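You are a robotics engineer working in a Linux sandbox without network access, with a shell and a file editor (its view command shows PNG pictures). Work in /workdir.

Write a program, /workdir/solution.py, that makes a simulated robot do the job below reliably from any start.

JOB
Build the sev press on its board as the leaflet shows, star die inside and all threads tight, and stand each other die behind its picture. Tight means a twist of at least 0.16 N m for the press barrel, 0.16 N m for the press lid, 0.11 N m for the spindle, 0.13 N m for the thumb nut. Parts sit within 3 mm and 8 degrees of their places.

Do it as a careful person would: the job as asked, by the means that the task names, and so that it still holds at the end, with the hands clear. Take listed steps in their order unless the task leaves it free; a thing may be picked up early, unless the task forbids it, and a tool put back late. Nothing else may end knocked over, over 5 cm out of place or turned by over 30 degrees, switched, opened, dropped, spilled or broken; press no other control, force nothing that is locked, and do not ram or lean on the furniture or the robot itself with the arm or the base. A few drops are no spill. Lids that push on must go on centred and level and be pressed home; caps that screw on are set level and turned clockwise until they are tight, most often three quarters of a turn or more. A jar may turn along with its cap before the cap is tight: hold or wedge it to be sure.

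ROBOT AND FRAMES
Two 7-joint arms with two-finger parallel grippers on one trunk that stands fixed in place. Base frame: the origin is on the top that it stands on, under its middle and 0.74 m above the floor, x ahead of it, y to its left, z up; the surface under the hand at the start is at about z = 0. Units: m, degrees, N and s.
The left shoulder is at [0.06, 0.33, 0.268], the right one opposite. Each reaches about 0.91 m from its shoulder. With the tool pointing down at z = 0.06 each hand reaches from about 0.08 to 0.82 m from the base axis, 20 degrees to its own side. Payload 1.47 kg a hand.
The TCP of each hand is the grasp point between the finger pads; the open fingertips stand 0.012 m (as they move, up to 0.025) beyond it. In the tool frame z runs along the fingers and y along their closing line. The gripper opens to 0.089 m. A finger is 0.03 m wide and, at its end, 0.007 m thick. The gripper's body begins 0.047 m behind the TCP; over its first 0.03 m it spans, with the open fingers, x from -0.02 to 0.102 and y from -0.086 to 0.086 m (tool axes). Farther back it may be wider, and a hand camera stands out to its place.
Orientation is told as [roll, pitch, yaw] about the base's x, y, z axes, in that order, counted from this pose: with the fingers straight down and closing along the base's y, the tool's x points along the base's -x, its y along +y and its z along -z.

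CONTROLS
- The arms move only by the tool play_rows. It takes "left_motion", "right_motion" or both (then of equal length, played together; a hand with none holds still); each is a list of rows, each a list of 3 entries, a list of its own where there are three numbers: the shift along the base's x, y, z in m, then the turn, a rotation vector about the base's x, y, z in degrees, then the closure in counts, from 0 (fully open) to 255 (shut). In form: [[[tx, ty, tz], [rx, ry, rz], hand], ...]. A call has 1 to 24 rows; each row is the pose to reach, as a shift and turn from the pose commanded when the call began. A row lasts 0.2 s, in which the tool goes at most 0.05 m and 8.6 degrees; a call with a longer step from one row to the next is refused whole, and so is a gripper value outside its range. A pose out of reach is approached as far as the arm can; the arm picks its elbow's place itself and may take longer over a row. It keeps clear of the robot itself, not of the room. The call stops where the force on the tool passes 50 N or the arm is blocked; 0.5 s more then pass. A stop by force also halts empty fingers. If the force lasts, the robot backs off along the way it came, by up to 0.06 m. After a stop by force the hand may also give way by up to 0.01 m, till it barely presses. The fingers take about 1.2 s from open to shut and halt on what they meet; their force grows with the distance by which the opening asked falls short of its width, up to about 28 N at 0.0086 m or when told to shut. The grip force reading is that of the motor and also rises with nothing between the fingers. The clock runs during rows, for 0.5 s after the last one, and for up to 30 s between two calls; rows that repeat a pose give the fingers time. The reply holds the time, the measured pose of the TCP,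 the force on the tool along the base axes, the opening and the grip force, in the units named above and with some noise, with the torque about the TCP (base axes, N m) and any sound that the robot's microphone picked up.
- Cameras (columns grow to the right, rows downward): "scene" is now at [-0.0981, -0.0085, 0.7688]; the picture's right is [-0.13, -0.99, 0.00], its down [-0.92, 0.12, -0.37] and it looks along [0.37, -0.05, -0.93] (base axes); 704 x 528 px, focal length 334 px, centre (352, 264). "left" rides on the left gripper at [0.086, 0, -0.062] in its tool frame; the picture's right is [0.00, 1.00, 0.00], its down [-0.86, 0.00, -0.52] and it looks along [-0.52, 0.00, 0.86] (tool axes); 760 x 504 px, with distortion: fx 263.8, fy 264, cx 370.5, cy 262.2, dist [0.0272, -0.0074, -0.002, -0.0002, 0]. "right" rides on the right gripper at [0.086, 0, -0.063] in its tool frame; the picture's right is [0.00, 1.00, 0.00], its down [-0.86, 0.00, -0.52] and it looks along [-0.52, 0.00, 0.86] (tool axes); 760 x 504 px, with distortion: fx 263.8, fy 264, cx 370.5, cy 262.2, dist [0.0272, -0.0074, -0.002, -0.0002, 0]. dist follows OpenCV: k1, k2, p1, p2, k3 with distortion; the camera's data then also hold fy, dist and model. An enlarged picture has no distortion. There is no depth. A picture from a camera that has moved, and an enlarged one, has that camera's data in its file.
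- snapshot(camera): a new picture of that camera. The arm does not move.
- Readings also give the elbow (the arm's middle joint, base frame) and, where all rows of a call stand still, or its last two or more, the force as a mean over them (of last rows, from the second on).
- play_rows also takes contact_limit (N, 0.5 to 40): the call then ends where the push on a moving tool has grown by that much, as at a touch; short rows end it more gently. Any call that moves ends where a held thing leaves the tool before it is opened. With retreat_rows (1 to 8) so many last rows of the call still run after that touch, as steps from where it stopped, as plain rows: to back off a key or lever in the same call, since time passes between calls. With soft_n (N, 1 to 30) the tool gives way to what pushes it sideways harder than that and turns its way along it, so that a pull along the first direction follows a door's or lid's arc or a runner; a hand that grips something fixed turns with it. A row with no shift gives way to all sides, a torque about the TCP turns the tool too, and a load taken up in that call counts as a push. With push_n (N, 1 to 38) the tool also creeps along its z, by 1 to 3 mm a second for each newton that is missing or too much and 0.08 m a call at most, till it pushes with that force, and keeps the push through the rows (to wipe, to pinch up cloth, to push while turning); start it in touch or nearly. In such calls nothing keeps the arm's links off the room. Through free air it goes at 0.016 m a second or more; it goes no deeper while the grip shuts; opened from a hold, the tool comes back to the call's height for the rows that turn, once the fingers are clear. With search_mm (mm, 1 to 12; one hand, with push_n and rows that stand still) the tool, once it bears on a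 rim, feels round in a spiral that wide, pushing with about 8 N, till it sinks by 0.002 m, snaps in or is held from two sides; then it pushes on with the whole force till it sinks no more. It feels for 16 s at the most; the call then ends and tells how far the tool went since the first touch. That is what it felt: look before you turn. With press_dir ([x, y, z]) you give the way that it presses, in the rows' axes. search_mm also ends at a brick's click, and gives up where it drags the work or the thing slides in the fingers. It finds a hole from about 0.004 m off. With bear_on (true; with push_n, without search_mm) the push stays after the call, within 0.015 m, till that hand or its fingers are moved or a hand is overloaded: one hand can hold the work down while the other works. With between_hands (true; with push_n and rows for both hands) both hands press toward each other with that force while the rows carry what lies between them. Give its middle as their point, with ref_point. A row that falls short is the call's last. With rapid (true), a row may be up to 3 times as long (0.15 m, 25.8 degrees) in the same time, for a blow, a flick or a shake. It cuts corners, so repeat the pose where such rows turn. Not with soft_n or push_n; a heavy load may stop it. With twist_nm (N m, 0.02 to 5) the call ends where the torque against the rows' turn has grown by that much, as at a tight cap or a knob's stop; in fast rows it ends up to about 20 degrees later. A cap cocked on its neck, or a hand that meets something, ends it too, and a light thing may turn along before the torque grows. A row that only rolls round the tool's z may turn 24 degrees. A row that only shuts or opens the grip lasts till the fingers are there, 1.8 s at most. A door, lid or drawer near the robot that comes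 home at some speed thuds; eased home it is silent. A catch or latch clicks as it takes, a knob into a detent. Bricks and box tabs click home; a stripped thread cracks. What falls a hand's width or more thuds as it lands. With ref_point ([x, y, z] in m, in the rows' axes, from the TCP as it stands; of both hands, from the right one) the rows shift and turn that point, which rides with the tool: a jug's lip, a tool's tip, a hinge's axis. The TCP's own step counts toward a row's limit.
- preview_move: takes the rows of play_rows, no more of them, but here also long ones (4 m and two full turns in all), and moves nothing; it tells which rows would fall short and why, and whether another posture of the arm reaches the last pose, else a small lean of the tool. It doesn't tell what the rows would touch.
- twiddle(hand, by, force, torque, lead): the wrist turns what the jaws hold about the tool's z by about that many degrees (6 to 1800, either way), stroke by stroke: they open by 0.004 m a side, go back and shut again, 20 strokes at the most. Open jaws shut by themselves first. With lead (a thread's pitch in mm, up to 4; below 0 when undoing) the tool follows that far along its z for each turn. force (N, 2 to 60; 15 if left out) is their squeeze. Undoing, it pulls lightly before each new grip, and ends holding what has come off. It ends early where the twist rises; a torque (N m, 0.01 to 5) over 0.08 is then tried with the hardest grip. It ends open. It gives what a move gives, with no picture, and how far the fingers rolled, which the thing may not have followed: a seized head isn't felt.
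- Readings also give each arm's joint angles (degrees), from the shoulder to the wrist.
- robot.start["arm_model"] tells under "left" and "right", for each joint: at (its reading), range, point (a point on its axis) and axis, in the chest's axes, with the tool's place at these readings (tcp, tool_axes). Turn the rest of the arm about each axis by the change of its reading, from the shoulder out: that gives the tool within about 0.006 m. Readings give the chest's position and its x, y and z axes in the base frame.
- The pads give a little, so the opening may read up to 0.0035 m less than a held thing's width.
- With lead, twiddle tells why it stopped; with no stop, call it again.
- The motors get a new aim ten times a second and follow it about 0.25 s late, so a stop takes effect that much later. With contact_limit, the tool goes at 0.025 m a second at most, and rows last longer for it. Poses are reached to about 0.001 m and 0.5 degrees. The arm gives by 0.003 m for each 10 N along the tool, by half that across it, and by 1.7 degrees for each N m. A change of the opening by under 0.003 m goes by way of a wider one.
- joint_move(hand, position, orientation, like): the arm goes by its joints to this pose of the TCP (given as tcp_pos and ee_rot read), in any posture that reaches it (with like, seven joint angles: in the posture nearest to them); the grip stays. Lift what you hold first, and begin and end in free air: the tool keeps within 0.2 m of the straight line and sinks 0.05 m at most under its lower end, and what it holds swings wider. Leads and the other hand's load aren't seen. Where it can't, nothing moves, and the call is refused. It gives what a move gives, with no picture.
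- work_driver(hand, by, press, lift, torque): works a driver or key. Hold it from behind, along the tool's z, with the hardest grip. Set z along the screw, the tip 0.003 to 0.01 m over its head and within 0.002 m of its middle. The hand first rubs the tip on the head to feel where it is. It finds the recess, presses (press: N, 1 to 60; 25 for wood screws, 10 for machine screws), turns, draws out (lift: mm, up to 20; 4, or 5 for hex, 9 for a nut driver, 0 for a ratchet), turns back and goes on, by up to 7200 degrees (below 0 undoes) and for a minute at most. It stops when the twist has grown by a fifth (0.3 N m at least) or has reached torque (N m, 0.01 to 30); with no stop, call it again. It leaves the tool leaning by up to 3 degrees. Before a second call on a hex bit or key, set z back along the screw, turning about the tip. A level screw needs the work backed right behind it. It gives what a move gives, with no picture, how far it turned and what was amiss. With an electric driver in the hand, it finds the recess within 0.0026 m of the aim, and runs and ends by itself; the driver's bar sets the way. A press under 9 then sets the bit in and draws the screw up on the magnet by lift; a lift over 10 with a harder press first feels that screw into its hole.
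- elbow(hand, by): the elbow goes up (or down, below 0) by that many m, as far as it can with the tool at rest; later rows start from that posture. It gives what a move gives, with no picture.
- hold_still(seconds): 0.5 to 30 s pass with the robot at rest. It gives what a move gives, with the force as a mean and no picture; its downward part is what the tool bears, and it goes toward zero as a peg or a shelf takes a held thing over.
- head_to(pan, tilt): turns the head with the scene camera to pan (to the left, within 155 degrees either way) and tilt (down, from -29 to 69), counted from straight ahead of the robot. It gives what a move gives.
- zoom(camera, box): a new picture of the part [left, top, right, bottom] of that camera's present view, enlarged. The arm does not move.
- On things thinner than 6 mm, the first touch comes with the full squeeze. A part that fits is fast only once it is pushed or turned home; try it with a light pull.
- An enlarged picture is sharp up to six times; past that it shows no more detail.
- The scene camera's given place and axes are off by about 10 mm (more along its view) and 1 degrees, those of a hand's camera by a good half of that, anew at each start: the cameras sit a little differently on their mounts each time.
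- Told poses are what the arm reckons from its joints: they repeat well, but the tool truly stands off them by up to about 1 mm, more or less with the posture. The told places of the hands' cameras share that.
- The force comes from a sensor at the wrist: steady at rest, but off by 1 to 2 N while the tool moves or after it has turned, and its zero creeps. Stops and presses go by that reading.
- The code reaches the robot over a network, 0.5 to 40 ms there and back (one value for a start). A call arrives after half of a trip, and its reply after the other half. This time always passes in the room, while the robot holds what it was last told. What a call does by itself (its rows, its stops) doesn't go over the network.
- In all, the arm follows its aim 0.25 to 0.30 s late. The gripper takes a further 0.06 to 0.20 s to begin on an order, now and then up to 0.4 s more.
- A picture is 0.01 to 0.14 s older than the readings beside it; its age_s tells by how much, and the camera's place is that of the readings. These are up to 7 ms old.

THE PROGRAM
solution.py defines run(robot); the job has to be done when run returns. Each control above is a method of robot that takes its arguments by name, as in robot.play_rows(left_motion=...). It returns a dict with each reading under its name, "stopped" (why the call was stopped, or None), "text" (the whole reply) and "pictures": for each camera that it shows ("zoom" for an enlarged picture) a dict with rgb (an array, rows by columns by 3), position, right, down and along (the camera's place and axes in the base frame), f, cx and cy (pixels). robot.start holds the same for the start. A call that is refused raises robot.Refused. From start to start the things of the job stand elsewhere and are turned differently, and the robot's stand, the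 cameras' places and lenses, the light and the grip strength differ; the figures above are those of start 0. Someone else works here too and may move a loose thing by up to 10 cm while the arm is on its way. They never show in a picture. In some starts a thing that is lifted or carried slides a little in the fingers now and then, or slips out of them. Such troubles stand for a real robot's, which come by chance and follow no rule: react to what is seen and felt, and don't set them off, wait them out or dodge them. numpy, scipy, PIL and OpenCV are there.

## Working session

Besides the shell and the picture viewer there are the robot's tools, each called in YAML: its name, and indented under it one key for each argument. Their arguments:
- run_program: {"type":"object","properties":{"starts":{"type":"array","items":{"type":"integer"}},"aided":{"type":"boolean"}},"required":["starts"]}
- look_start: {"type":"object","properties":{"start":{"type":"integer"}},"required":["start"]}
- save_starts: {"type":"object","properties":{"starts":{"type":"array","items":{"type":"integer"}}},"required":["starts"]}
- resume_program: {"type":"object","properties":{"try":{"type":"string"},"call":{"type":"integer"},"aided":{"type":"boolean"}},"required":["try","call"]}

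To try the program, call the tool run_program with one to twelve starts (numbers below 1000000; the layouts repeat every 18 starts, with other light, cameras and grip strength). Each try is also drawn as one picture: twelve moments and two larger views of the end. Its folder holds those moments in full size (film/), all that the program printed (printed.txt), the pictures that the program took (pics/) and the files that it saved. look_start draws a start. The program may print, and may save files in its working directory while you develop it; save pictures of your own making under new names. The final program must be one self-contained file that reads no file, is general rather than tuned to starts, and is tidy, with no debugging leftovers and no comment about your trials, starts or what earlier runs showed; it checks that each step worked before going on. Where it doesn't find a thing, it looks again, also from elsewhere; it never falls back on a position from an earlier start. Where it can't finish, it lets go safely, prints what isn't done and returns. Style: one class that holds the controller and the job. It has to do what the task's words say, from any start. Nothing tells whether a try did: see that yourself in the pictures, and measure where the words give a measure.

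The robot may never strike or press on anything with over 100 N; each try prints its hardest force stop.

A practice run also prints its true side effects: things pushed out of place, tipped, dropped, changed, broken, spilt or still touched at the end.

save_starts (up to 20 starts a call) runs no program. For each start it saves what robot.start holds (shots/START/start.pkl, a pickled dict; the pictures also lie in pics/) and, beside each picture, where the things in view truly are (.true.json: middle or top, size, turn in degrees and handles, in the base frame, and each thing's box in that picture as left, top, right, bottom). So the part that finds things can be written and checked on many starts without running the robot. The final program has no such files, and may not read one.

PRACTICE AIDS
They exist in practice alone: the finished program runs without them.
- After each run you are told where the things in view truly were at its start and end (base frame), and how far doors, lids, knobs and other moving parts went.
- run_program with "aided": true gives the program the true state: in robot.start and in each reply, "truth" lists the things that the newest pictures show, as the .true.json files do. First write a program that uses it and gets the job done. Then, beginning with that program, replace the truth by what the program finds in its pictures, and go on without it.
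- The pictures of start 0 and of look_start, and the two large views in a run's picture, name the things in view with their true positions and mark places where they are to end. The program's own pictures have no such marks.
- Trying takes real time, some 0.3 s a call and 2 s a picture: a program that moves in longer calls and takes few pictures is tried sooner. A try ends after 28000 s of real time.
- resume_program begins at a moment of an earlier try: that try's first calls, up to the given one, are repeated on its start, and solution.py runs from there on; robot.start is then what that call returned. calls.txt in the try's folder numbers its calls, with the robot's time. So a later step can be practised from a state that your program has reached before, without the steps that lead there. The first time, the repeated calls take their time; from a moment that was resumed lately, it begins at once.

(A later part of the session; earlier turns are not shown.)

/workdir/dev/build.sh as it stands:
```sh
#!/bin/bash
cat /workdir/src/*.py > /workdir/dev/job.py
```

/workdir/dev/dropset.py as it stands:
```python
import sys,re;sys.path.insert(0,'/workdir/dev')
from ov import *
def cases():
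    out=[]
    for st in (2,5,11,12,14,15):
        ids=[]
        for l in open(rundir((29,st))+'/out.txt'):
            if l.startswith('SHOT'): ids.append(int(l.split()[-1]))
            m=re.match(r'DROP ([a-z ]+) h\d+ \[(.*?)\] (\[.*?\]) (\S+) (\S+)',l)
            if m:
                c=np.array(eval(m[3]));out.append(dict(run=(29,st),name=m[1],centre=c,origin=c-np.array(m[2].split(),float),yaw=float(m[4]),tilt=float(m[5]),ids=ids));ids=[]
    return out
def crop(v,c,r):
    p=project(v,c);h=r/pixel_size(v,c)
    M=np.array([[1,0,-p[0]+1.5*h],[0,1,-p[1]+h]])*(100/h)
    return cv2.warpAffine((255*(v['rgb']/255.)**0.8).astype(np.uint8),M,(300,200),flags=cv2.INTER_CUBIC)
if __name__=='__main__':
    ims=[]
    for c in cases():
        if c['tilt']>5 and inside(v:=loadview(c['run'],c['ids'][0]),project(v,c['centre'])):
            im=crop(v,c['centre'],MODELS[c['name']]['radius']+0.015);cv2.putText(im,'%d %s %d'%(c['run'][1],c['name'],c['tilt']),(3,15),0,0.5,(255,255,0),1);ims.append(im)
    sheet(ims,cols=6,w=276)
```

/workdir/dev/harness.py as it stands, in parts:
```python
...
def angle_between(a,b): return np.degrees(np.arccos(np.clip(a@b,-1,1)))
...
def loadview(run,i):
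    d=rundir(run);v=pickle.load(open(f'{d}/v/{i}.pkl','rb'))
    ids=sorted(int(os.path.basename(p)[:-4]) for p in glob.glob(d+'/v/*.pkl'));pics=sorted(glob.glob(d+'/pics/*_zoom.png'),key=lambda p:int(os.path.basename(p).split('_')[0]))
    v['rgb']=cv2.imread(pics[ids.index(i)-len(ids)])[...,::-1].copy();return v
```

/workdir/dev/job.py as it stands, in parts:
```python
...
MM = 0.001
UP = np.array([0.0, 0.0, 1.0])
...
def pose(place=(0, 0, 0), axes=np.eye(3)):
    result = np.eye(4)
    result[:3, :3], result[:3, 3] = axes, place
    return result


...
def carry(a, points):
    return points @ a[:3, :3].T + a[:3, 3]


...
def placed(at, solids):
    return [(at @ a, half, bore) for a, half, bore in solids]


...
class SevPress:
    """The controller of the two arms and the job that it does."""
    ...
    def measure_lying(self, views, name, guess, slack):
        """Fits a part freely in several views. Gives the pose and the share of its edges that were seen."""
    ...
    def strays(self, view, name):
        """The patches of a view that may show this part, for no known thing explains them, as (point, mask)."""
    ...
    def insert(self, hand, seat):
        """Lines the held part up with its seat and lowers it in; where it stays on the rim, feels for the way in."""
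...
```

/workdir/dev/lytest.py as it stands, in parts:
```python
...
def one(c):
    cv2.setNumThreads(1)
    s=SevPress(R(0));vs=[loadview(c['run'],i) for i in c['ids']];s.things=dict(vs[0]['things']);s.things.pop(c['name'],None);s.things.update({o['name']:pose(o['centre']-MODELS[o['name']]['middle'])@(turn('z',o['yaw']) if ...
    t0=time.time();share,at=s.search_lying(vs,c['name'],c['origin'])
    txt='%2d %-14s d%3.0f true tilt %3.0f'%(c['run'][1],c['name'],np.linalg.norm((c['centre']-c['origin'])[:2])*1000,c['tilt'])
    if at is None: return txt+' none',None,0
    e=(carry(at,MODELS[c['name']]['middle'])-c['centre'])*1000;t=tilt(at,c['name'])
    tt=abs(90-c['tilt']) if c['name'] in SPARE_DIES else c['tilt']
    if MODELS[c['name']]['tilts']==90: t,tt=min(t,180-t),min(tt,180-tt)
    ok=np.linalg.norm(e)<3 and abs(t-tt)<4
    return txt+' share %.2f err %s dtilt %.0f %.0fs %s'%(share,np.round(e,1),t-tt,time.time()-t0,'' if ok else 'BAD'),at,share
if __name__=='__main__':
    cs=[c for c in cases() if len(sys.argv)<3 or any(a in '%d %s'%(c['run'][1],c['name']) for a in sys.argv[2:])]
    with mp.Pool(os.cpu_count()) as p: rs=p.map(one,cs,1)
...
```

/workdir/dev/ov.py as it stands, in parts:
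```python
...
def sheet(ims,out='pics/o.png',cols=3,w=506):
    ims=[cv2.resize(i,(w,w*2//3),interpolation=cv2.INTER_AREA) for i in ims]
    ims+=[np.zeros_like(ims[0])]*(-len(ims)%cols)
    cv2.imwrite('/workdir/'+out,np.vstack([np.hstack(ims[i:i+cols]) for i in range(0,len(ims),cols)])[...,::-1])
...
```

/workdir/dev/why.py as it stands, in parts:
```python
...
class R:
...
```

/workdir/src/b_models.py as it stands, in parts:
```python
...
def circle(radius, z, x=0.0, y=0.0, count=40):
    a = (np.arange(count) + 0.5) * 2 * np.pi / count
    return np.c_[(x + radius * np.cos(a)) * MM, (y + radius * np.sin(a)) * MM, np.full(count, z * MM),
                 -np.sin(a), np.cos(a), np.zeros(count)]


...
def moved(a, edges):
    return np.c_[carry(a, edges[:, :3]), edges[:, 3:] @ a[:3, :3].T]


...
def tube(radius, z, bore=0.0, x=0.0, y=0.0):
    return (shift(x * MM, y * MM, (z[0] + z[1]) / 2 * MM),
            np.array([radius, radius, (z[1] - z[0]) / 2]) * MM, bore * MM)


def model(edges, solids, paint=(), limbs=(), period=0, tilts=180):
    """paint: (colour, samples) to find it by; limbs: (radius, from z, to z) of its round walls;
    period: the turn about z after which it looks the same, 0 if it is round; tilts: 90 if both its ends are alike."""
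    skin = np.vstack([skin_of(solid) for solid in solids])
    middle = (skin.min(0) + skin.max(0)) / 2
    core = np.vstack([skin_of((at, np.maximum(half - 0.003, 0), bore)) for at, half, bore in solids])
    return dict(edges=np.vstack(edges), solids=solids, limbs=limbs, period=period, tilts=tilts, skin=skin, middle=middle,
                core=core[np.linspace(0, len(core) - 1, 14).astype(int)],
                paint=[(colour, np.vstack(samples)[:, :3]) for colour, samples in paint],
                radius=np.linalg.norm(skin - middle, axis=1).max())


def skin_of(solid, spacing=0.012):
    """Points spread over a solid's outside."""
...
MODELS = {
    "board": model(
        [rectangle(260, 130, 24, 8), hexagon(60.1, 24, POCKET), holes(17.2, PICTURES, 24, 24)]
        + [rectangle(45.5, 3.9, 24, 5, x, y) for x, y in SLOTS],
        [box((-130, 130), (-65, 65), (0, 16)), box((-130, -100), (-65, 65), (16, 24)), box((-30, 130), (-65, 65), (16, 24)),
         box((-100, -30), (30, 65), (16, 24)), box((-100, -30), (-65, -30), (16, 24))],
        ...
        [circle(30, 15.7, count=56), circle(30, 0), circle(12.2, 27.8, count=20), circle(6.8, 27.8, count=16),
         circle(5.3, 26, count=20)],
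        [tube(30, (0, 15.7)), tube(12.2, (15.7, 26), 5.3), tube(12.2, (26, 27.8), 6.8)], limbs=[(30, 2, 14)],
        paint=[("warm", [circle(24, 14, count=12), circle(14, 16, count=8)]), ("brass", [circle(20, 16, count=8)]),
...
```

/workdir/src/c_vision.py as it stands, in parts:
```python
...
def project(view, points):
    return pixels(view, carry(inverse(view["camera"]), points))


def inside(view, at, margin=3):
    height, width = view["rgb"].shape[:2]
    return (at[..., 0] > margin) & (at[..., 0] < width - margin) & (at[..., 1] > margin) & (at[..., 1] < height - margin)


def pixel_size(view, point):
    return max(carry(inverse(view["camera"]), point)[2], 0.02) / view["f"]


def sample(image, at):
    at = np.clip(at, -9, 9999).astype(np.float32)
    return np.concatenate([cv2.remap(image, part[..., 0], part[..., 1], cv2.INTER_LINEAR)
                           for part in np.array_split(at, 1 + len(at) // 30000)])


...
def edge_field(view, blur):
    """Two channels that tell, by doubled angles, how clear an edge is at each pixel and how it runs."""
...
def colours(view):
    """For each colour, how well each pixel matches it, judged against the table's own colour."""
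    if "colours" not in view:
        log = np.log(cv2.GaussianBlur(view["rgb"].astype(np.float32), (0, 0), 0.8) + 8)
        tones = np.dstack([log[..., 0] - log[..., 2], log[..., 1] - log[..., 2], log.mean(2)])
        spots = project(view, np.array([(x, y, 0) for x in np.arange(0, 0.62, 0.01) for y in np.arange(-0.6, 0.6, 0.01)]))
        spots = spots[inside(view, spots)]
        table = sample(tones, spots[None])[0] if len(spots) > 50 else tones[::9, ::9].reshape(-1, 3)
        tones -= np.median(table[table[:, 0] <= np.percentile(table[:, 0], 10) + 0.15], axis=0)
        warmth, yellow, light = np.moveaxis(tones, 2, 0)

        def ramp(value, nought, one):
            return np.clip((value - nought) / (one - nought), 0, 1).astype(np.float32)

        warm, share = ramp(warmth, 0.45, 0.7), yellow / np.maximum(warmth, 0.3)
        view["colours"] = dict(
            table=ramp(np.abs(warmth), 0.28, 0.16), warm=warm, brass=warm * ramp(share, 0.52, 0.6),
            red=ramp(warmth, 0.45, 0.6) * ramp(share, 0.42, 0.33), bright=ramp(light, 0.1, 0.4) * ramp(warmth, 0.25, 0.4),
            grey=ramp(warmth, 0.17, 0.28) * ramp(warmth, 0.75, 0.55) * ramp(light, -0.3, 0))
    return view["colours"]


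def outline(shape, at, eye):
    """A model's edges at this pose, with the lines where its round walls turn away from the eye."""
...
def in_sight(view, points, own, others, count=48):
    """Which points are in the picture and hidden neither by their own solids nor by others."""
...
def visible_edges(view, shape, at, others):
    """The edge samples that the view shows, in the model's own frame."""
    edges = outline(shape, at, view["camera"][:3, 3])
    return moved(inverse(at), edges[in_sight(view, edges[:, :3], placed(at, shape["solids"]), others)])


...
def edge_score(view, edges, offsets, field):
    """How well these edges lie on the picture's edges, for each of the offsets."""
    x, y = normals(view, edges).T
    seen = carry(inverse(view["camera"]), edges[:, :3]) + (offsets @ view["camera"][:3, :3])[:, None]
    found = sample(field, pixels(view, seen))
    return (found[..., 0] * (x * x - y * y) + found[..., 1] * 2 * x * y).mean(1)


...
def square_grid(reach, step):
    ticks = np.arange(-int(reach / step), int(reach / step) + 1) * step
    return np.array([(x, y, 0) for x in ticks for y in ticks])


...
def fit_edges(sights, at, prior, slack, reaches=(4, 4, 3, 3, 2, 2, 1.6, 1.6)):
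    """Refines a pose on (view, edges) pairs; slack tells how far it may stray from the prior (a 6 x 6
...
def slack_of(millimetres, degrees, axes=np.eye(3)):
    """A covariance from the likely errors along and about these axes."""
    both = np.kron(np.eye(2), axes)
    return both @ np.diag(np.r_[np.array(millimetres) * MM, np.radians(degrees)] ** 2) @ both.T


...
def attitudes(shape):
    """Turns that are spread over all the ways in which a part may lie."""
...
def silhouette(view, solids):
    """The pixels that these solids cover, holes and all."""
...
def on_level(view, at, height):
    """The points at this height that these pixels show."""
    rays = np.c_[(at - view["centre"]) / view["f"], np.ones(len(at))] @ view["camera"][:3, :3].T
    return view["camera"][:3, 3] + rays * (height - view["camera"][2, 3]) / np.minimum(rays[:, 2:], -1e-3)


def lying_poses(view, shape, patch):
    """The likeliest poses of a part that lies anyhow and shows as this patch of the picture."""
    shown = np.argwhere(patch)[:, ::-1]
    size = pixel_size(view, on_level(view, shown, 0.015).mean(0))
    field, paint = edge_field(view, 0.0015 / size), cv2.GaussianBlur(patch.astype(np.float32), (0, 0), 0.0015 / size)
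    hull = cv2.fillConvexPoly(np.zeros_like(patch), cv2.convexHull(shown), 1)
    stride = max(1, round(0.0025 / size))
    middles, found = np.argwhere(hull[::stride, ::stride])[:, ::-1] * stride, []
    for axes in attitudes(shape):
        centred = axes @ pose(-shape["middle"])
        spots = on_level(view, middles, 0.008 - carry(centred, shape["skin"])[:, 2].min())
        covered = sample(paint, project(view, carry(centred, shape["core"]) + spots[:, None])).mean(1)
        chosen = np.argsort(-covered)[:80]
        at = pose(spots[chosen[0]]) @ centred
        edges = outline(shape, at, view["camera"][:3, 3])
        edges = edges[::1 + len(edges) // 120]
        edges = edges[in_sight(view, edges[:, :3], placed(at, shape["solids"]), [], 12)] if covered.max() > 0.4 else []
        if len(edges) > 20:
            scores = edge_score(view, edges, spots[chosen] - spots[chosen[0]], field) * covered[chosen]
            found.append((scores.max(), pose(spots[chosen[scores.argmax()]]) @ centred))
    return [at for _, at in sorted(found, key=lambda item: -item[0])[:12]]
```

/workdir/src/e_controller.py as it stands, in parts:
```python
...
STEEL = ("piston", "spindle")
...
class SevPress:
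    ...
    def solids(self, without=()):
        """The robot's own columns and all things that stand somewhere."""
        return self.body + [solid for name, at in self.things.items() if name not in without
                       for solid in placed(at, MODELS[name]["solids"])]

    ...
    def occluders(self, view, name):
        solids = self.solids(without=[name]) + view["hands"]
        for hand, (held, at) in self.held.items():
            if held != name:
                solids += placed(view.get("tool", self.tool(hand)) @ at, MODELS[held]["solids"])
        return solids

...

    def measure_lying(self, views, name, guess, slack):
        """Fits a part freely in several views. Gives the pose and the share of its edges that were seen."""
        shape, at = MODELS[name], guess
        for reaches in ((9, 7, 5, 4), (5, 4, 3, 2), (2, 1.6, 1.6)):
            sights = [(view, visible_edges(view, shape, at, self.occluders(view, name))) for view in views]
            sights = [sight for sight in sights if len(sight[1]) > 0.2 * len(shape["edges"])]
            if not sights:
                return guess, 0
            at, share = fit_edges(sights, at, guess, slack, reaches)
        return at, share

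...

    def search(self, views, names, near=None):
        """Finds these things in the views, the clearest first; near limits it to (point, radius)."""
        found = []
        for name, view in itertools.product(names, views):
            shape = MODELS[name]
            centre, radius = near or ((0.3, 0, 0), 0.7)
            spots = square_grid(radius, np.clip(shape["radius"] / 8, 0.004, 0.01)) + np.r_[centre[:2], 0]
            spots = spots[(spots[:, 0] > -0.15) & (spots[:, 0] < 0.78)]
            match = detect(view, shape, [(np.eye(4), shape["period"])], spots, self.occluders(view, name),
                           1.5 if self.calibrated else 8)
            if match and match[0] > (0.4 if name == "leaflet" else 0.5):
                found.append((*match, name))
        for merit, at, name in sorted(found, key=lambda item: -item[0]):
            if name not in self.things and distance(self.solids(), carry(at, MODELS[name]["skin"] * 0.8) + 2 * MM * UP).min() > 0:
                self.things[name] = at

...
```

View /workdir/pics/o.png

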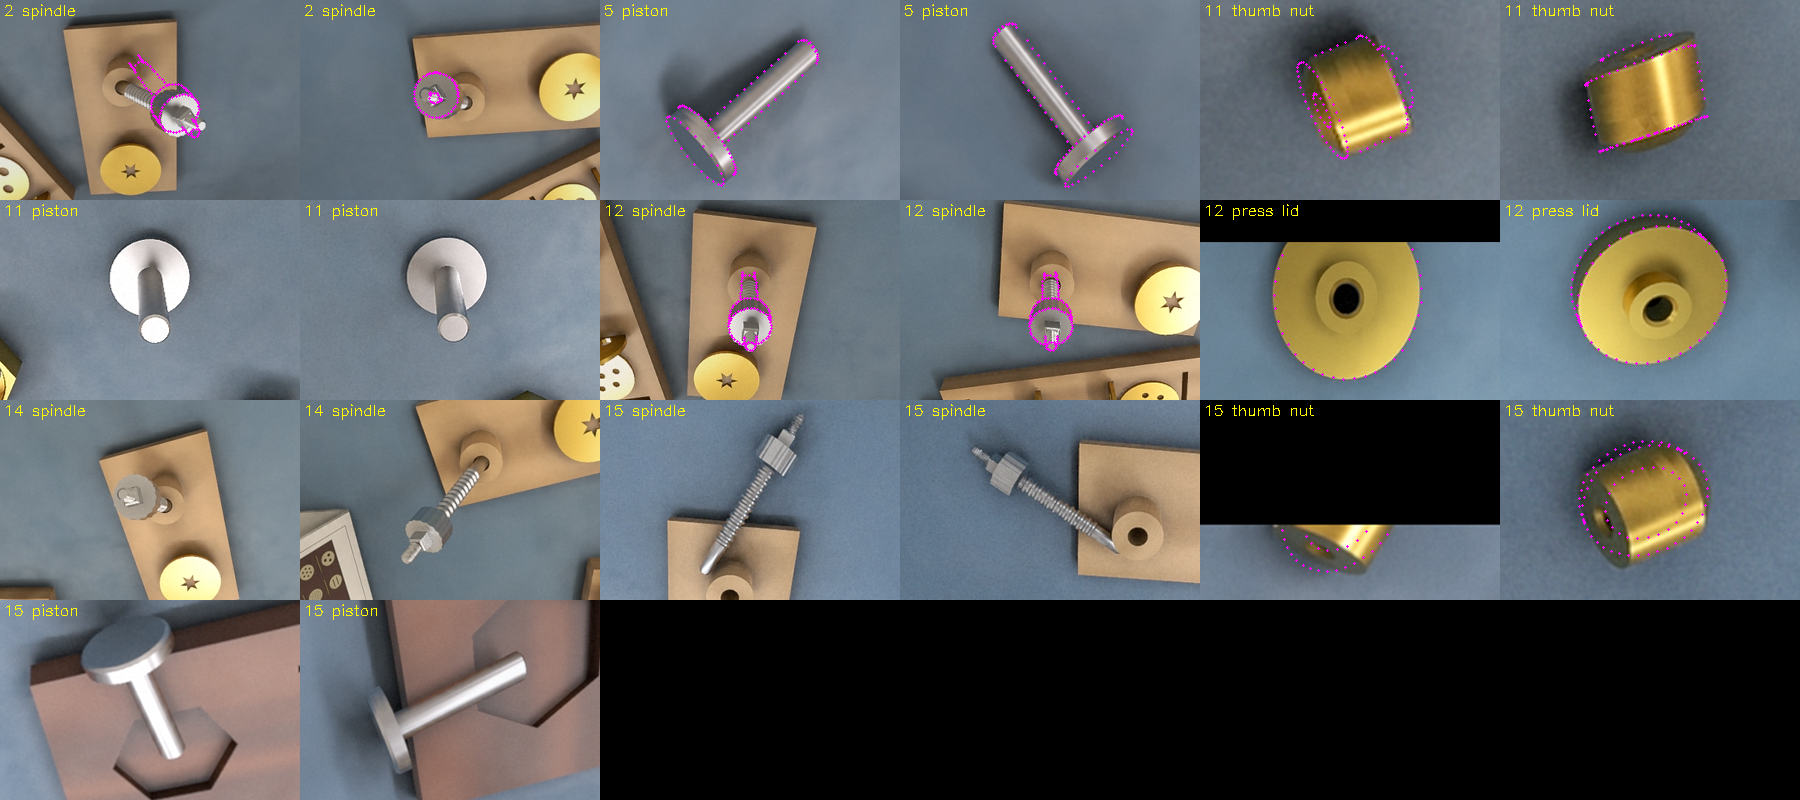

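```bash
cd /workdir; cat > /tmp/t.py <<'E'
import sys;sys.path.insert(0,'/workdir/dev')
from dropset import *
from why import R
ims=[]
for c in cases():
    if (c['run'][1],c['name']) in ((2,'spindle'),(14,'spindle'),(15,'spindle'),(11,'piston')):
        s=SevPress(R(c['run'][1]));vs=[loadview(c['run'],i) for i in c['ids']];name=c['name'];s.things=dict(vs[0]['things']);s.things.pop(name,None);shape=MODELS[name]
        slack=slack_of((8,8,12),(15,15,15));res=[]
        for v in vs:
            st=sorted(s.strays(v,name),key=lambda q:np.linalg.norm(q[0]-c['centre']))
            im=v['rgb'].copy()
            for _,p in st: im[(p-cv2.erode(p,np.ones((3,3))))>0]=(255,0,0)
            ims.append(crop(dict(v,rgb=im),c['centre'],0.06))
            for g in (lying_poses(v,shape,st[0][1]) if st else []):
                a,s1=s.measure_lying([v],name,g,slack);a,s2=s.measure_lying(vs,name,a,slack)
                cov=silhouette(v,placed(a,shape['solids']));p=st[0][1]
                res.append((round(float(s2),2),round(float(s1),2),round(float((cov&p).sum()/(cov|p).sum()),2),round(np.linalg.norm(carry(a,shape['middle'])-c['centre'])*1000,1),round(angle_between(a[:3,2],UP)-c['tilt'])))
        print(c['run'],name,[tuple(map(float,r)) for r in sorted(res)[::-1][:4]],'closest',tuple(map(float,min(res,key=lambda r:r[3]))) if res else None)
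sheet(ims,cols=4,w=400)
E
python3 /tmp/t.py
```

```text
(29, 2) spindle [(0.62, 0.67, 0.89, 8.5, -9.0), (0.54, 0.81, 0.9, 10.3, -3.0), (0.5, 0.56, 0.34, 26.1, 128.0), (0.49, 0.49, 0.76, 11.6, -1.0)] closest (0.62, 0.67, 0.89, 8.5, -9.0)
(29, 11) piston [(0.5, 0.48, 0.73, 12.5, 20.0), (0.48, 0.56, 0.36, 13.5, 23.0), (0.46, 0.6, 0.37, 16.3, 29.0), (0.46, 0.52, 0.74, 14.9, 25.0)] closest (0.32, 0.45, 0.44, 9.8, 156.0)
(29, 14) spindle [(0.71, 0.81, 0.85, 9.1, -12.0), (0.67, 0.79, 0.87, 7.3, -10.0), (0.52, 0.72, 0.86, 8.7, 0.0), (0.52, 0.65, 0.42, 29.9, 143.0)] closest (0.67, 0.79, 0.87, 7.3, -10.0)
(29, 15) spindle [(0.5, 0.71, 0.38, 42.7, 74.0), (0.5, 0.65, 0.54, 26.9, 42.0), (0.5, 0.55, 0.57, 13.9, 16.0), (0.49, 0.55, 0.59, 22.9, 32.0)] closest (0.46, 0.49, 0.63, 8.7, 25.0)
```

View /workdir/pics/o.png

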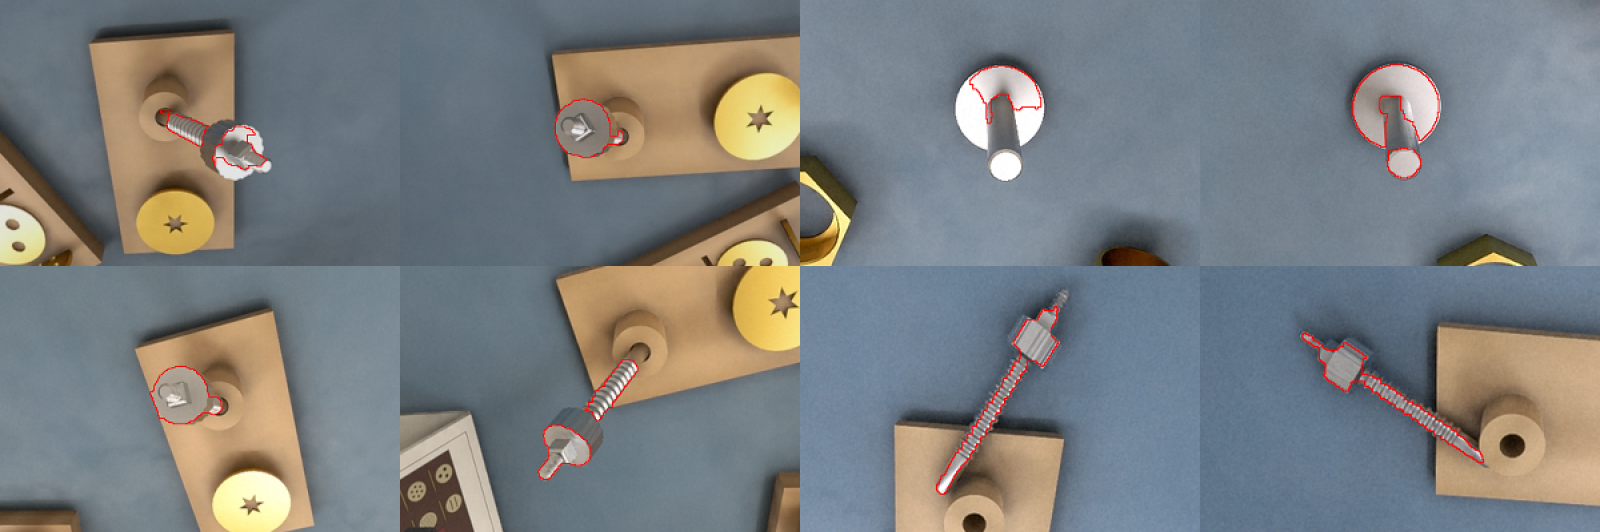

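```bash
cd /workdir; python3 - <<'E'
p='src/c_vision.py';s=open(p).read()
s=s[:s.index("def lying_poses(")]+'''def thinned(edges, spacing):
    """Edge samples that are about evenly far apart."""
    return edges[np.sort(np.unique((edges[:, :3] / spacing).round(), axis=0, return_index=True)[1])]


def lying_poses(views, paints, shape, point):
    """The likeliest poses of a part that lies anyhow at about this point; paints tell where it may show in the views."""
    step = np.clip(shape["radius"] / 14, 0.0015, 0.003)
    blurs = [0.6 * step / pixel_size(view, point) for view in views]
    fields = [edge_field(view, blur) for view, blur in zip(views, blurs)]
    paints = [cv2.GaussianBlur(paint.astype(np.float32), (0, 0), blur) for paint, blur in zip(paints, blurs)]
    grid = square_grid(0.5 * shape["radius"] + 0.01, step) + point * [1, 1, 0]
    grid, found = np.vstack([grid + height * UP for height in np.arange(0, 0.03, 3 * step)]), []
    for axes in attitudes(shape):
        centred = axes @ pose(-shape["middle"])
        spots = grid - carry(centred, shape["skin"])[:, 2].min() * UP
        covered = sum(sample(paint, project(view, carry(centred, shape["core"]) + spots[:, None])).mean(1) for view, paint in zip(views, paints))
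        chosen = np.argsort(-covered)[:200]
        at, scores = pose(spots[chosen[0]]) @ centred, 0.25 * covered[chosen]
        for view, field in zip(views, fields) if covered.max() > 0.25 * len(views) else ():
            edges = thinned(outline(shape, at, view["camera"][:3, 3]), 1.5 * step)
            edges = edges[in_sight(view, edges[:, :3], placed(at, shape["solids"]), [], 12)]
            if len(edges) > 15:
                scores += edge_score(view, edges, spots[chosen] - spots[chosen[0]], field)
        found.append((scores.max(), pose(spots[chosen[scores.argmax()]]) @ centred))
    return [at for _, at in sorted(found, key=lambda item: -item[0])[:20]]


'''
s=s.replace('''            grey=ramp(warmth, 0.17, 0.28) * ramp(warmth, 0.75, 0.55) * ramp(light, -0.3, 0))''','''            grey=ramp(warmth, 0.17, 0.28) * ramp(warmth, 0.75, 0.55) * ramp(light, -0.3, 0),
            white=ramp(light, 0.35, 0.5) * ramp(warmth, 0.6, 0.45))''')
open(p,'w').write(s)
p='src/e_controller.py';s=open(p).read()
s=s[:s.index("    def measure_lying(")]+'''    def unexplained(self, view):
        """The pixels that show metal where no known thing is."""
        tones, size = colours(view), pixel_size(view, on_level(view, np.array([view["rgb"].shape[1::-1]]) / 2, 0)[0])
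        brush = np.ones((1 + 2 * round(0.002 / size),) * 2, np.uint8)
        known = cv2.dilate(silhouette(view, self.solids(without=["board", "die holder", "parts holder"]) + view["hands"]), brush)
        board = cv2.dilate(silhouette(view, placed(self.things["board"], MODELS["board"]["solids"])), brush)
        pale = np.max([tones["grey"], tones["white"], tones["red"]], axis=0) * (1 - board)
        metal = (np.maximum(tones["brass"], pale) > 0.6) * (1 - known)
        return cv2.morphologyEx(cv2.morphologyEx(metal, cv2.MORPH_OPEN, np.ones((3, 3))), cv2.MORPH_CLOSE, brush)

    def strays(self, view, name):
        """The places where a view shows something unexplained that might be this part."""
        metal, found = self.unexplained(view), []
        for contour in cv2.findContours(metal, cv2.RETR_EXTERNAL, cv2.CHAIN_APPROX_NONE)[0]:
            point = on_level(view, contour[:, 0], 0.015).mean(0)
            area = cv2.contourArea(contour) * (pixel_size(view, point) / MODELS[name]["radius"]) ** 2
            if 0.06 < area < 8 and -0.15 < point[0] < 0.8 and abs(point[1]) < 0.9:
                patch = cv2.drawContours(np.zeros_like(metal), [contour], 0, 1, -1)
                if name not in STEEL or colours(view)["brass"][patch > 0].mean() < 0.3:
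                    found.append(point)
        return found

    def measure_lying(self, views, name, guess, slack):
        """Fits a part freely in several views. Gives the pose and the edges that each view should show."""
        shape, at = MODELS[name], guess
        for reaches in ((10, 7, 5, 4), (5, 4, 3, 2), (2, 1.6, 1.6)):
            sights = [(view, visible_edges(view, shape, at, self.occluders(view, name))) for view in views]
            sights = [(view, thinned(edges, min(shape["radius"] / 12, 0.003))) for view, edges in sights if len(edges) > 20]
            if sights:
                at, _ = fit_edges(sights, at, guess, slack, reaches)
        return at, sights

    def search_lying(self, views, name, point):
        """The pose of a part that lies anyhow at about this point, or None."""
        shape, best = MODELS[name], (0, None)
        paints = [self.unexplained(view) for view in views]
        for guess in lying_poses(views, paints, shape, point):
            at, sights = self.measure_lying(views, name, guess, slack_of((8, 8, 8), (15, 15, 15)))
            if len(sights) == len(views) and carry(at, shape["skin"])[:, 2].min() > -0.004:
                merit = 0
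                for (view, edges), paint in zip(sights, paints):
                    near = silhouette(view, placed(pose(point), [tube(1.5 * shape["radius"] / MM, (-15, 15))])) & paint
                    explained = (silhouette(view, placed(at, shape["solids"])) & near).sum() / (1 + near.sum())
                    field = edge_field(view, max(1, 0.4 * MM / pixel_size(view, point)))
                    merit += edge_score(view, moved(at, edges), np.zeros((1, 3)), field)[0] * np.sqrt(explained) / len(views)
                best = max(best, (merit, at), key=lambda item: item[0])
        return best

'''+s[s.index("    def search(self, views"):]
open(p,'w').write(s)
p='src/b_models.py';s=open(p).read()
s=s.replace('''    core = np.vstack([skin_of((at, np.maximum(half - 0.003, 0), bore)) for at, half, bore in solids])
''','''    core = [skin_of((at, np.maximum(half - 0.003, 0), bore)) for at, half, bore in solids]
    core = np.vstack([points[np.linspace(0, len(points) - 1, 3 + round(np.ptp(points, axis=0).max() / 0.01)).astype(int)] for points in core])
''').replace('''                core=core[np.linspace(0, len(core) - 1, 14).astype(int)],
''','').replace("tilts=tilts, skin=skin, middle=middle,","tilts=tilts, skin=skin, core=core, middle=middle,")
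s=s.replace('''         circle(5.3, 26, count=20)],
        [tube(30, (0, 15.7)), tube''','''         circle(5.3, 26, count=20), circle(27, 0), circle(5.3, 12, count=16)],
        [tube(30, (0, 12), 26.5), tube(30, (12, 15.7), 5.3), tube''')
open(p,'w').write(s)
p='dev/lytest.py';s=open(p).read()
s=s.replace("t0=time.time();share,at=s.search_lying(vs,c['name'],c['origin'])","t0=time.time();pts=[p for v in vs for p in s.strays(v,c['name'])];pt=min(pts,key=lambda p:np.linalg.norm(p-c['centre'])) if pts else None\n    share,at=s.search_lying(vs,c['name'],pt) if pts else (0,None)")
s=s.replace("cs=[c for c in cases() if","cs=[c for c in cases() if all(inside(v:=loadview(c['run'],i),project(v,c['centre']),35) for i in c['ids']) if")
s=s.replace("txt+' share","txt+' pt%.0f'%(1000*np.linalg.norm((pt-c['centre'])[:2]))+' share")
open(p,'w').write(s)
E
dev/build.sh; export OMP_NUM_THREADS=1 OPENBLAS_NUM_THREADS=1; time timeout 570 python3 dev/lytest.py bad 2>&1 | sed 's/  */ /g'
```

```text
 2 spindle d 18 true tilt 26 pt24 share 0.36 err [-1. 1. -4.3] dtilt 0 8s BAD
11 thumb nut d 94 true tilt 88 pt3 share 0.53 err [ 1.2 -2.3 0.1] dtilt -50 2s BAD
14 spindle d 18 true tilt 26 pt25 share 0.46 err [ 2.9 4.7 -2. ] dtilt -8 9s BAD
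15 piston d 88 true tilt 90 pt32 share 0.05 err [32.9 0.5 6. ] dtilt -79 3s BAD
good shares [0.32, 0.41, 0.5, 0.56, 0.59, 0.6, 0.61, 0.64, 0.66, 0.72, 0.73, 0.74] 50
real	2m31.756s
user	4m54.853s
sys	0m1.140s
```

```bash
cd /workdir; wc -l src/*.py dev/*.py; cat dev/build.sh
```

```text
    72 src/a_geometry.py
   212 src/b_models.py
   295 src/c_vision.py
    62 src/d_arm.py
   498 src/e_controller.py
   448 src/f_job.py
    80 dev/base.py
    30 dev/drops.py
    22 dev/dropset.py
    26 dev/full.py
    10 dev/grabs.py
    95 dev/harness.py
  1587 dev/job.py
    25 dev/layouts.py
    12 dev/lyshow.py
    25 dev/lytest.py
    19 dev/m1.py
    33 dev/m2.py
    26 dev/m3.py
    31 dev/m4.py
    23 dev/m5.py
    12 dev/mont.py
    11 dev/off.py
    35 dev/ov.py
    24 dev/plan.py
    30 dev/reach.py
    17 dev/t1.py
    20 dev/t2.py
    23 dev/t3.py
    18 dev/t4.py
    15 dev/t5.py
    64 dev/vis.py
    16 dev/vs.py
    28 dev/why.py
  3944 total
#!/bin/bash
cat /workdir/src/*.py > /workdir/dev/job.py
```

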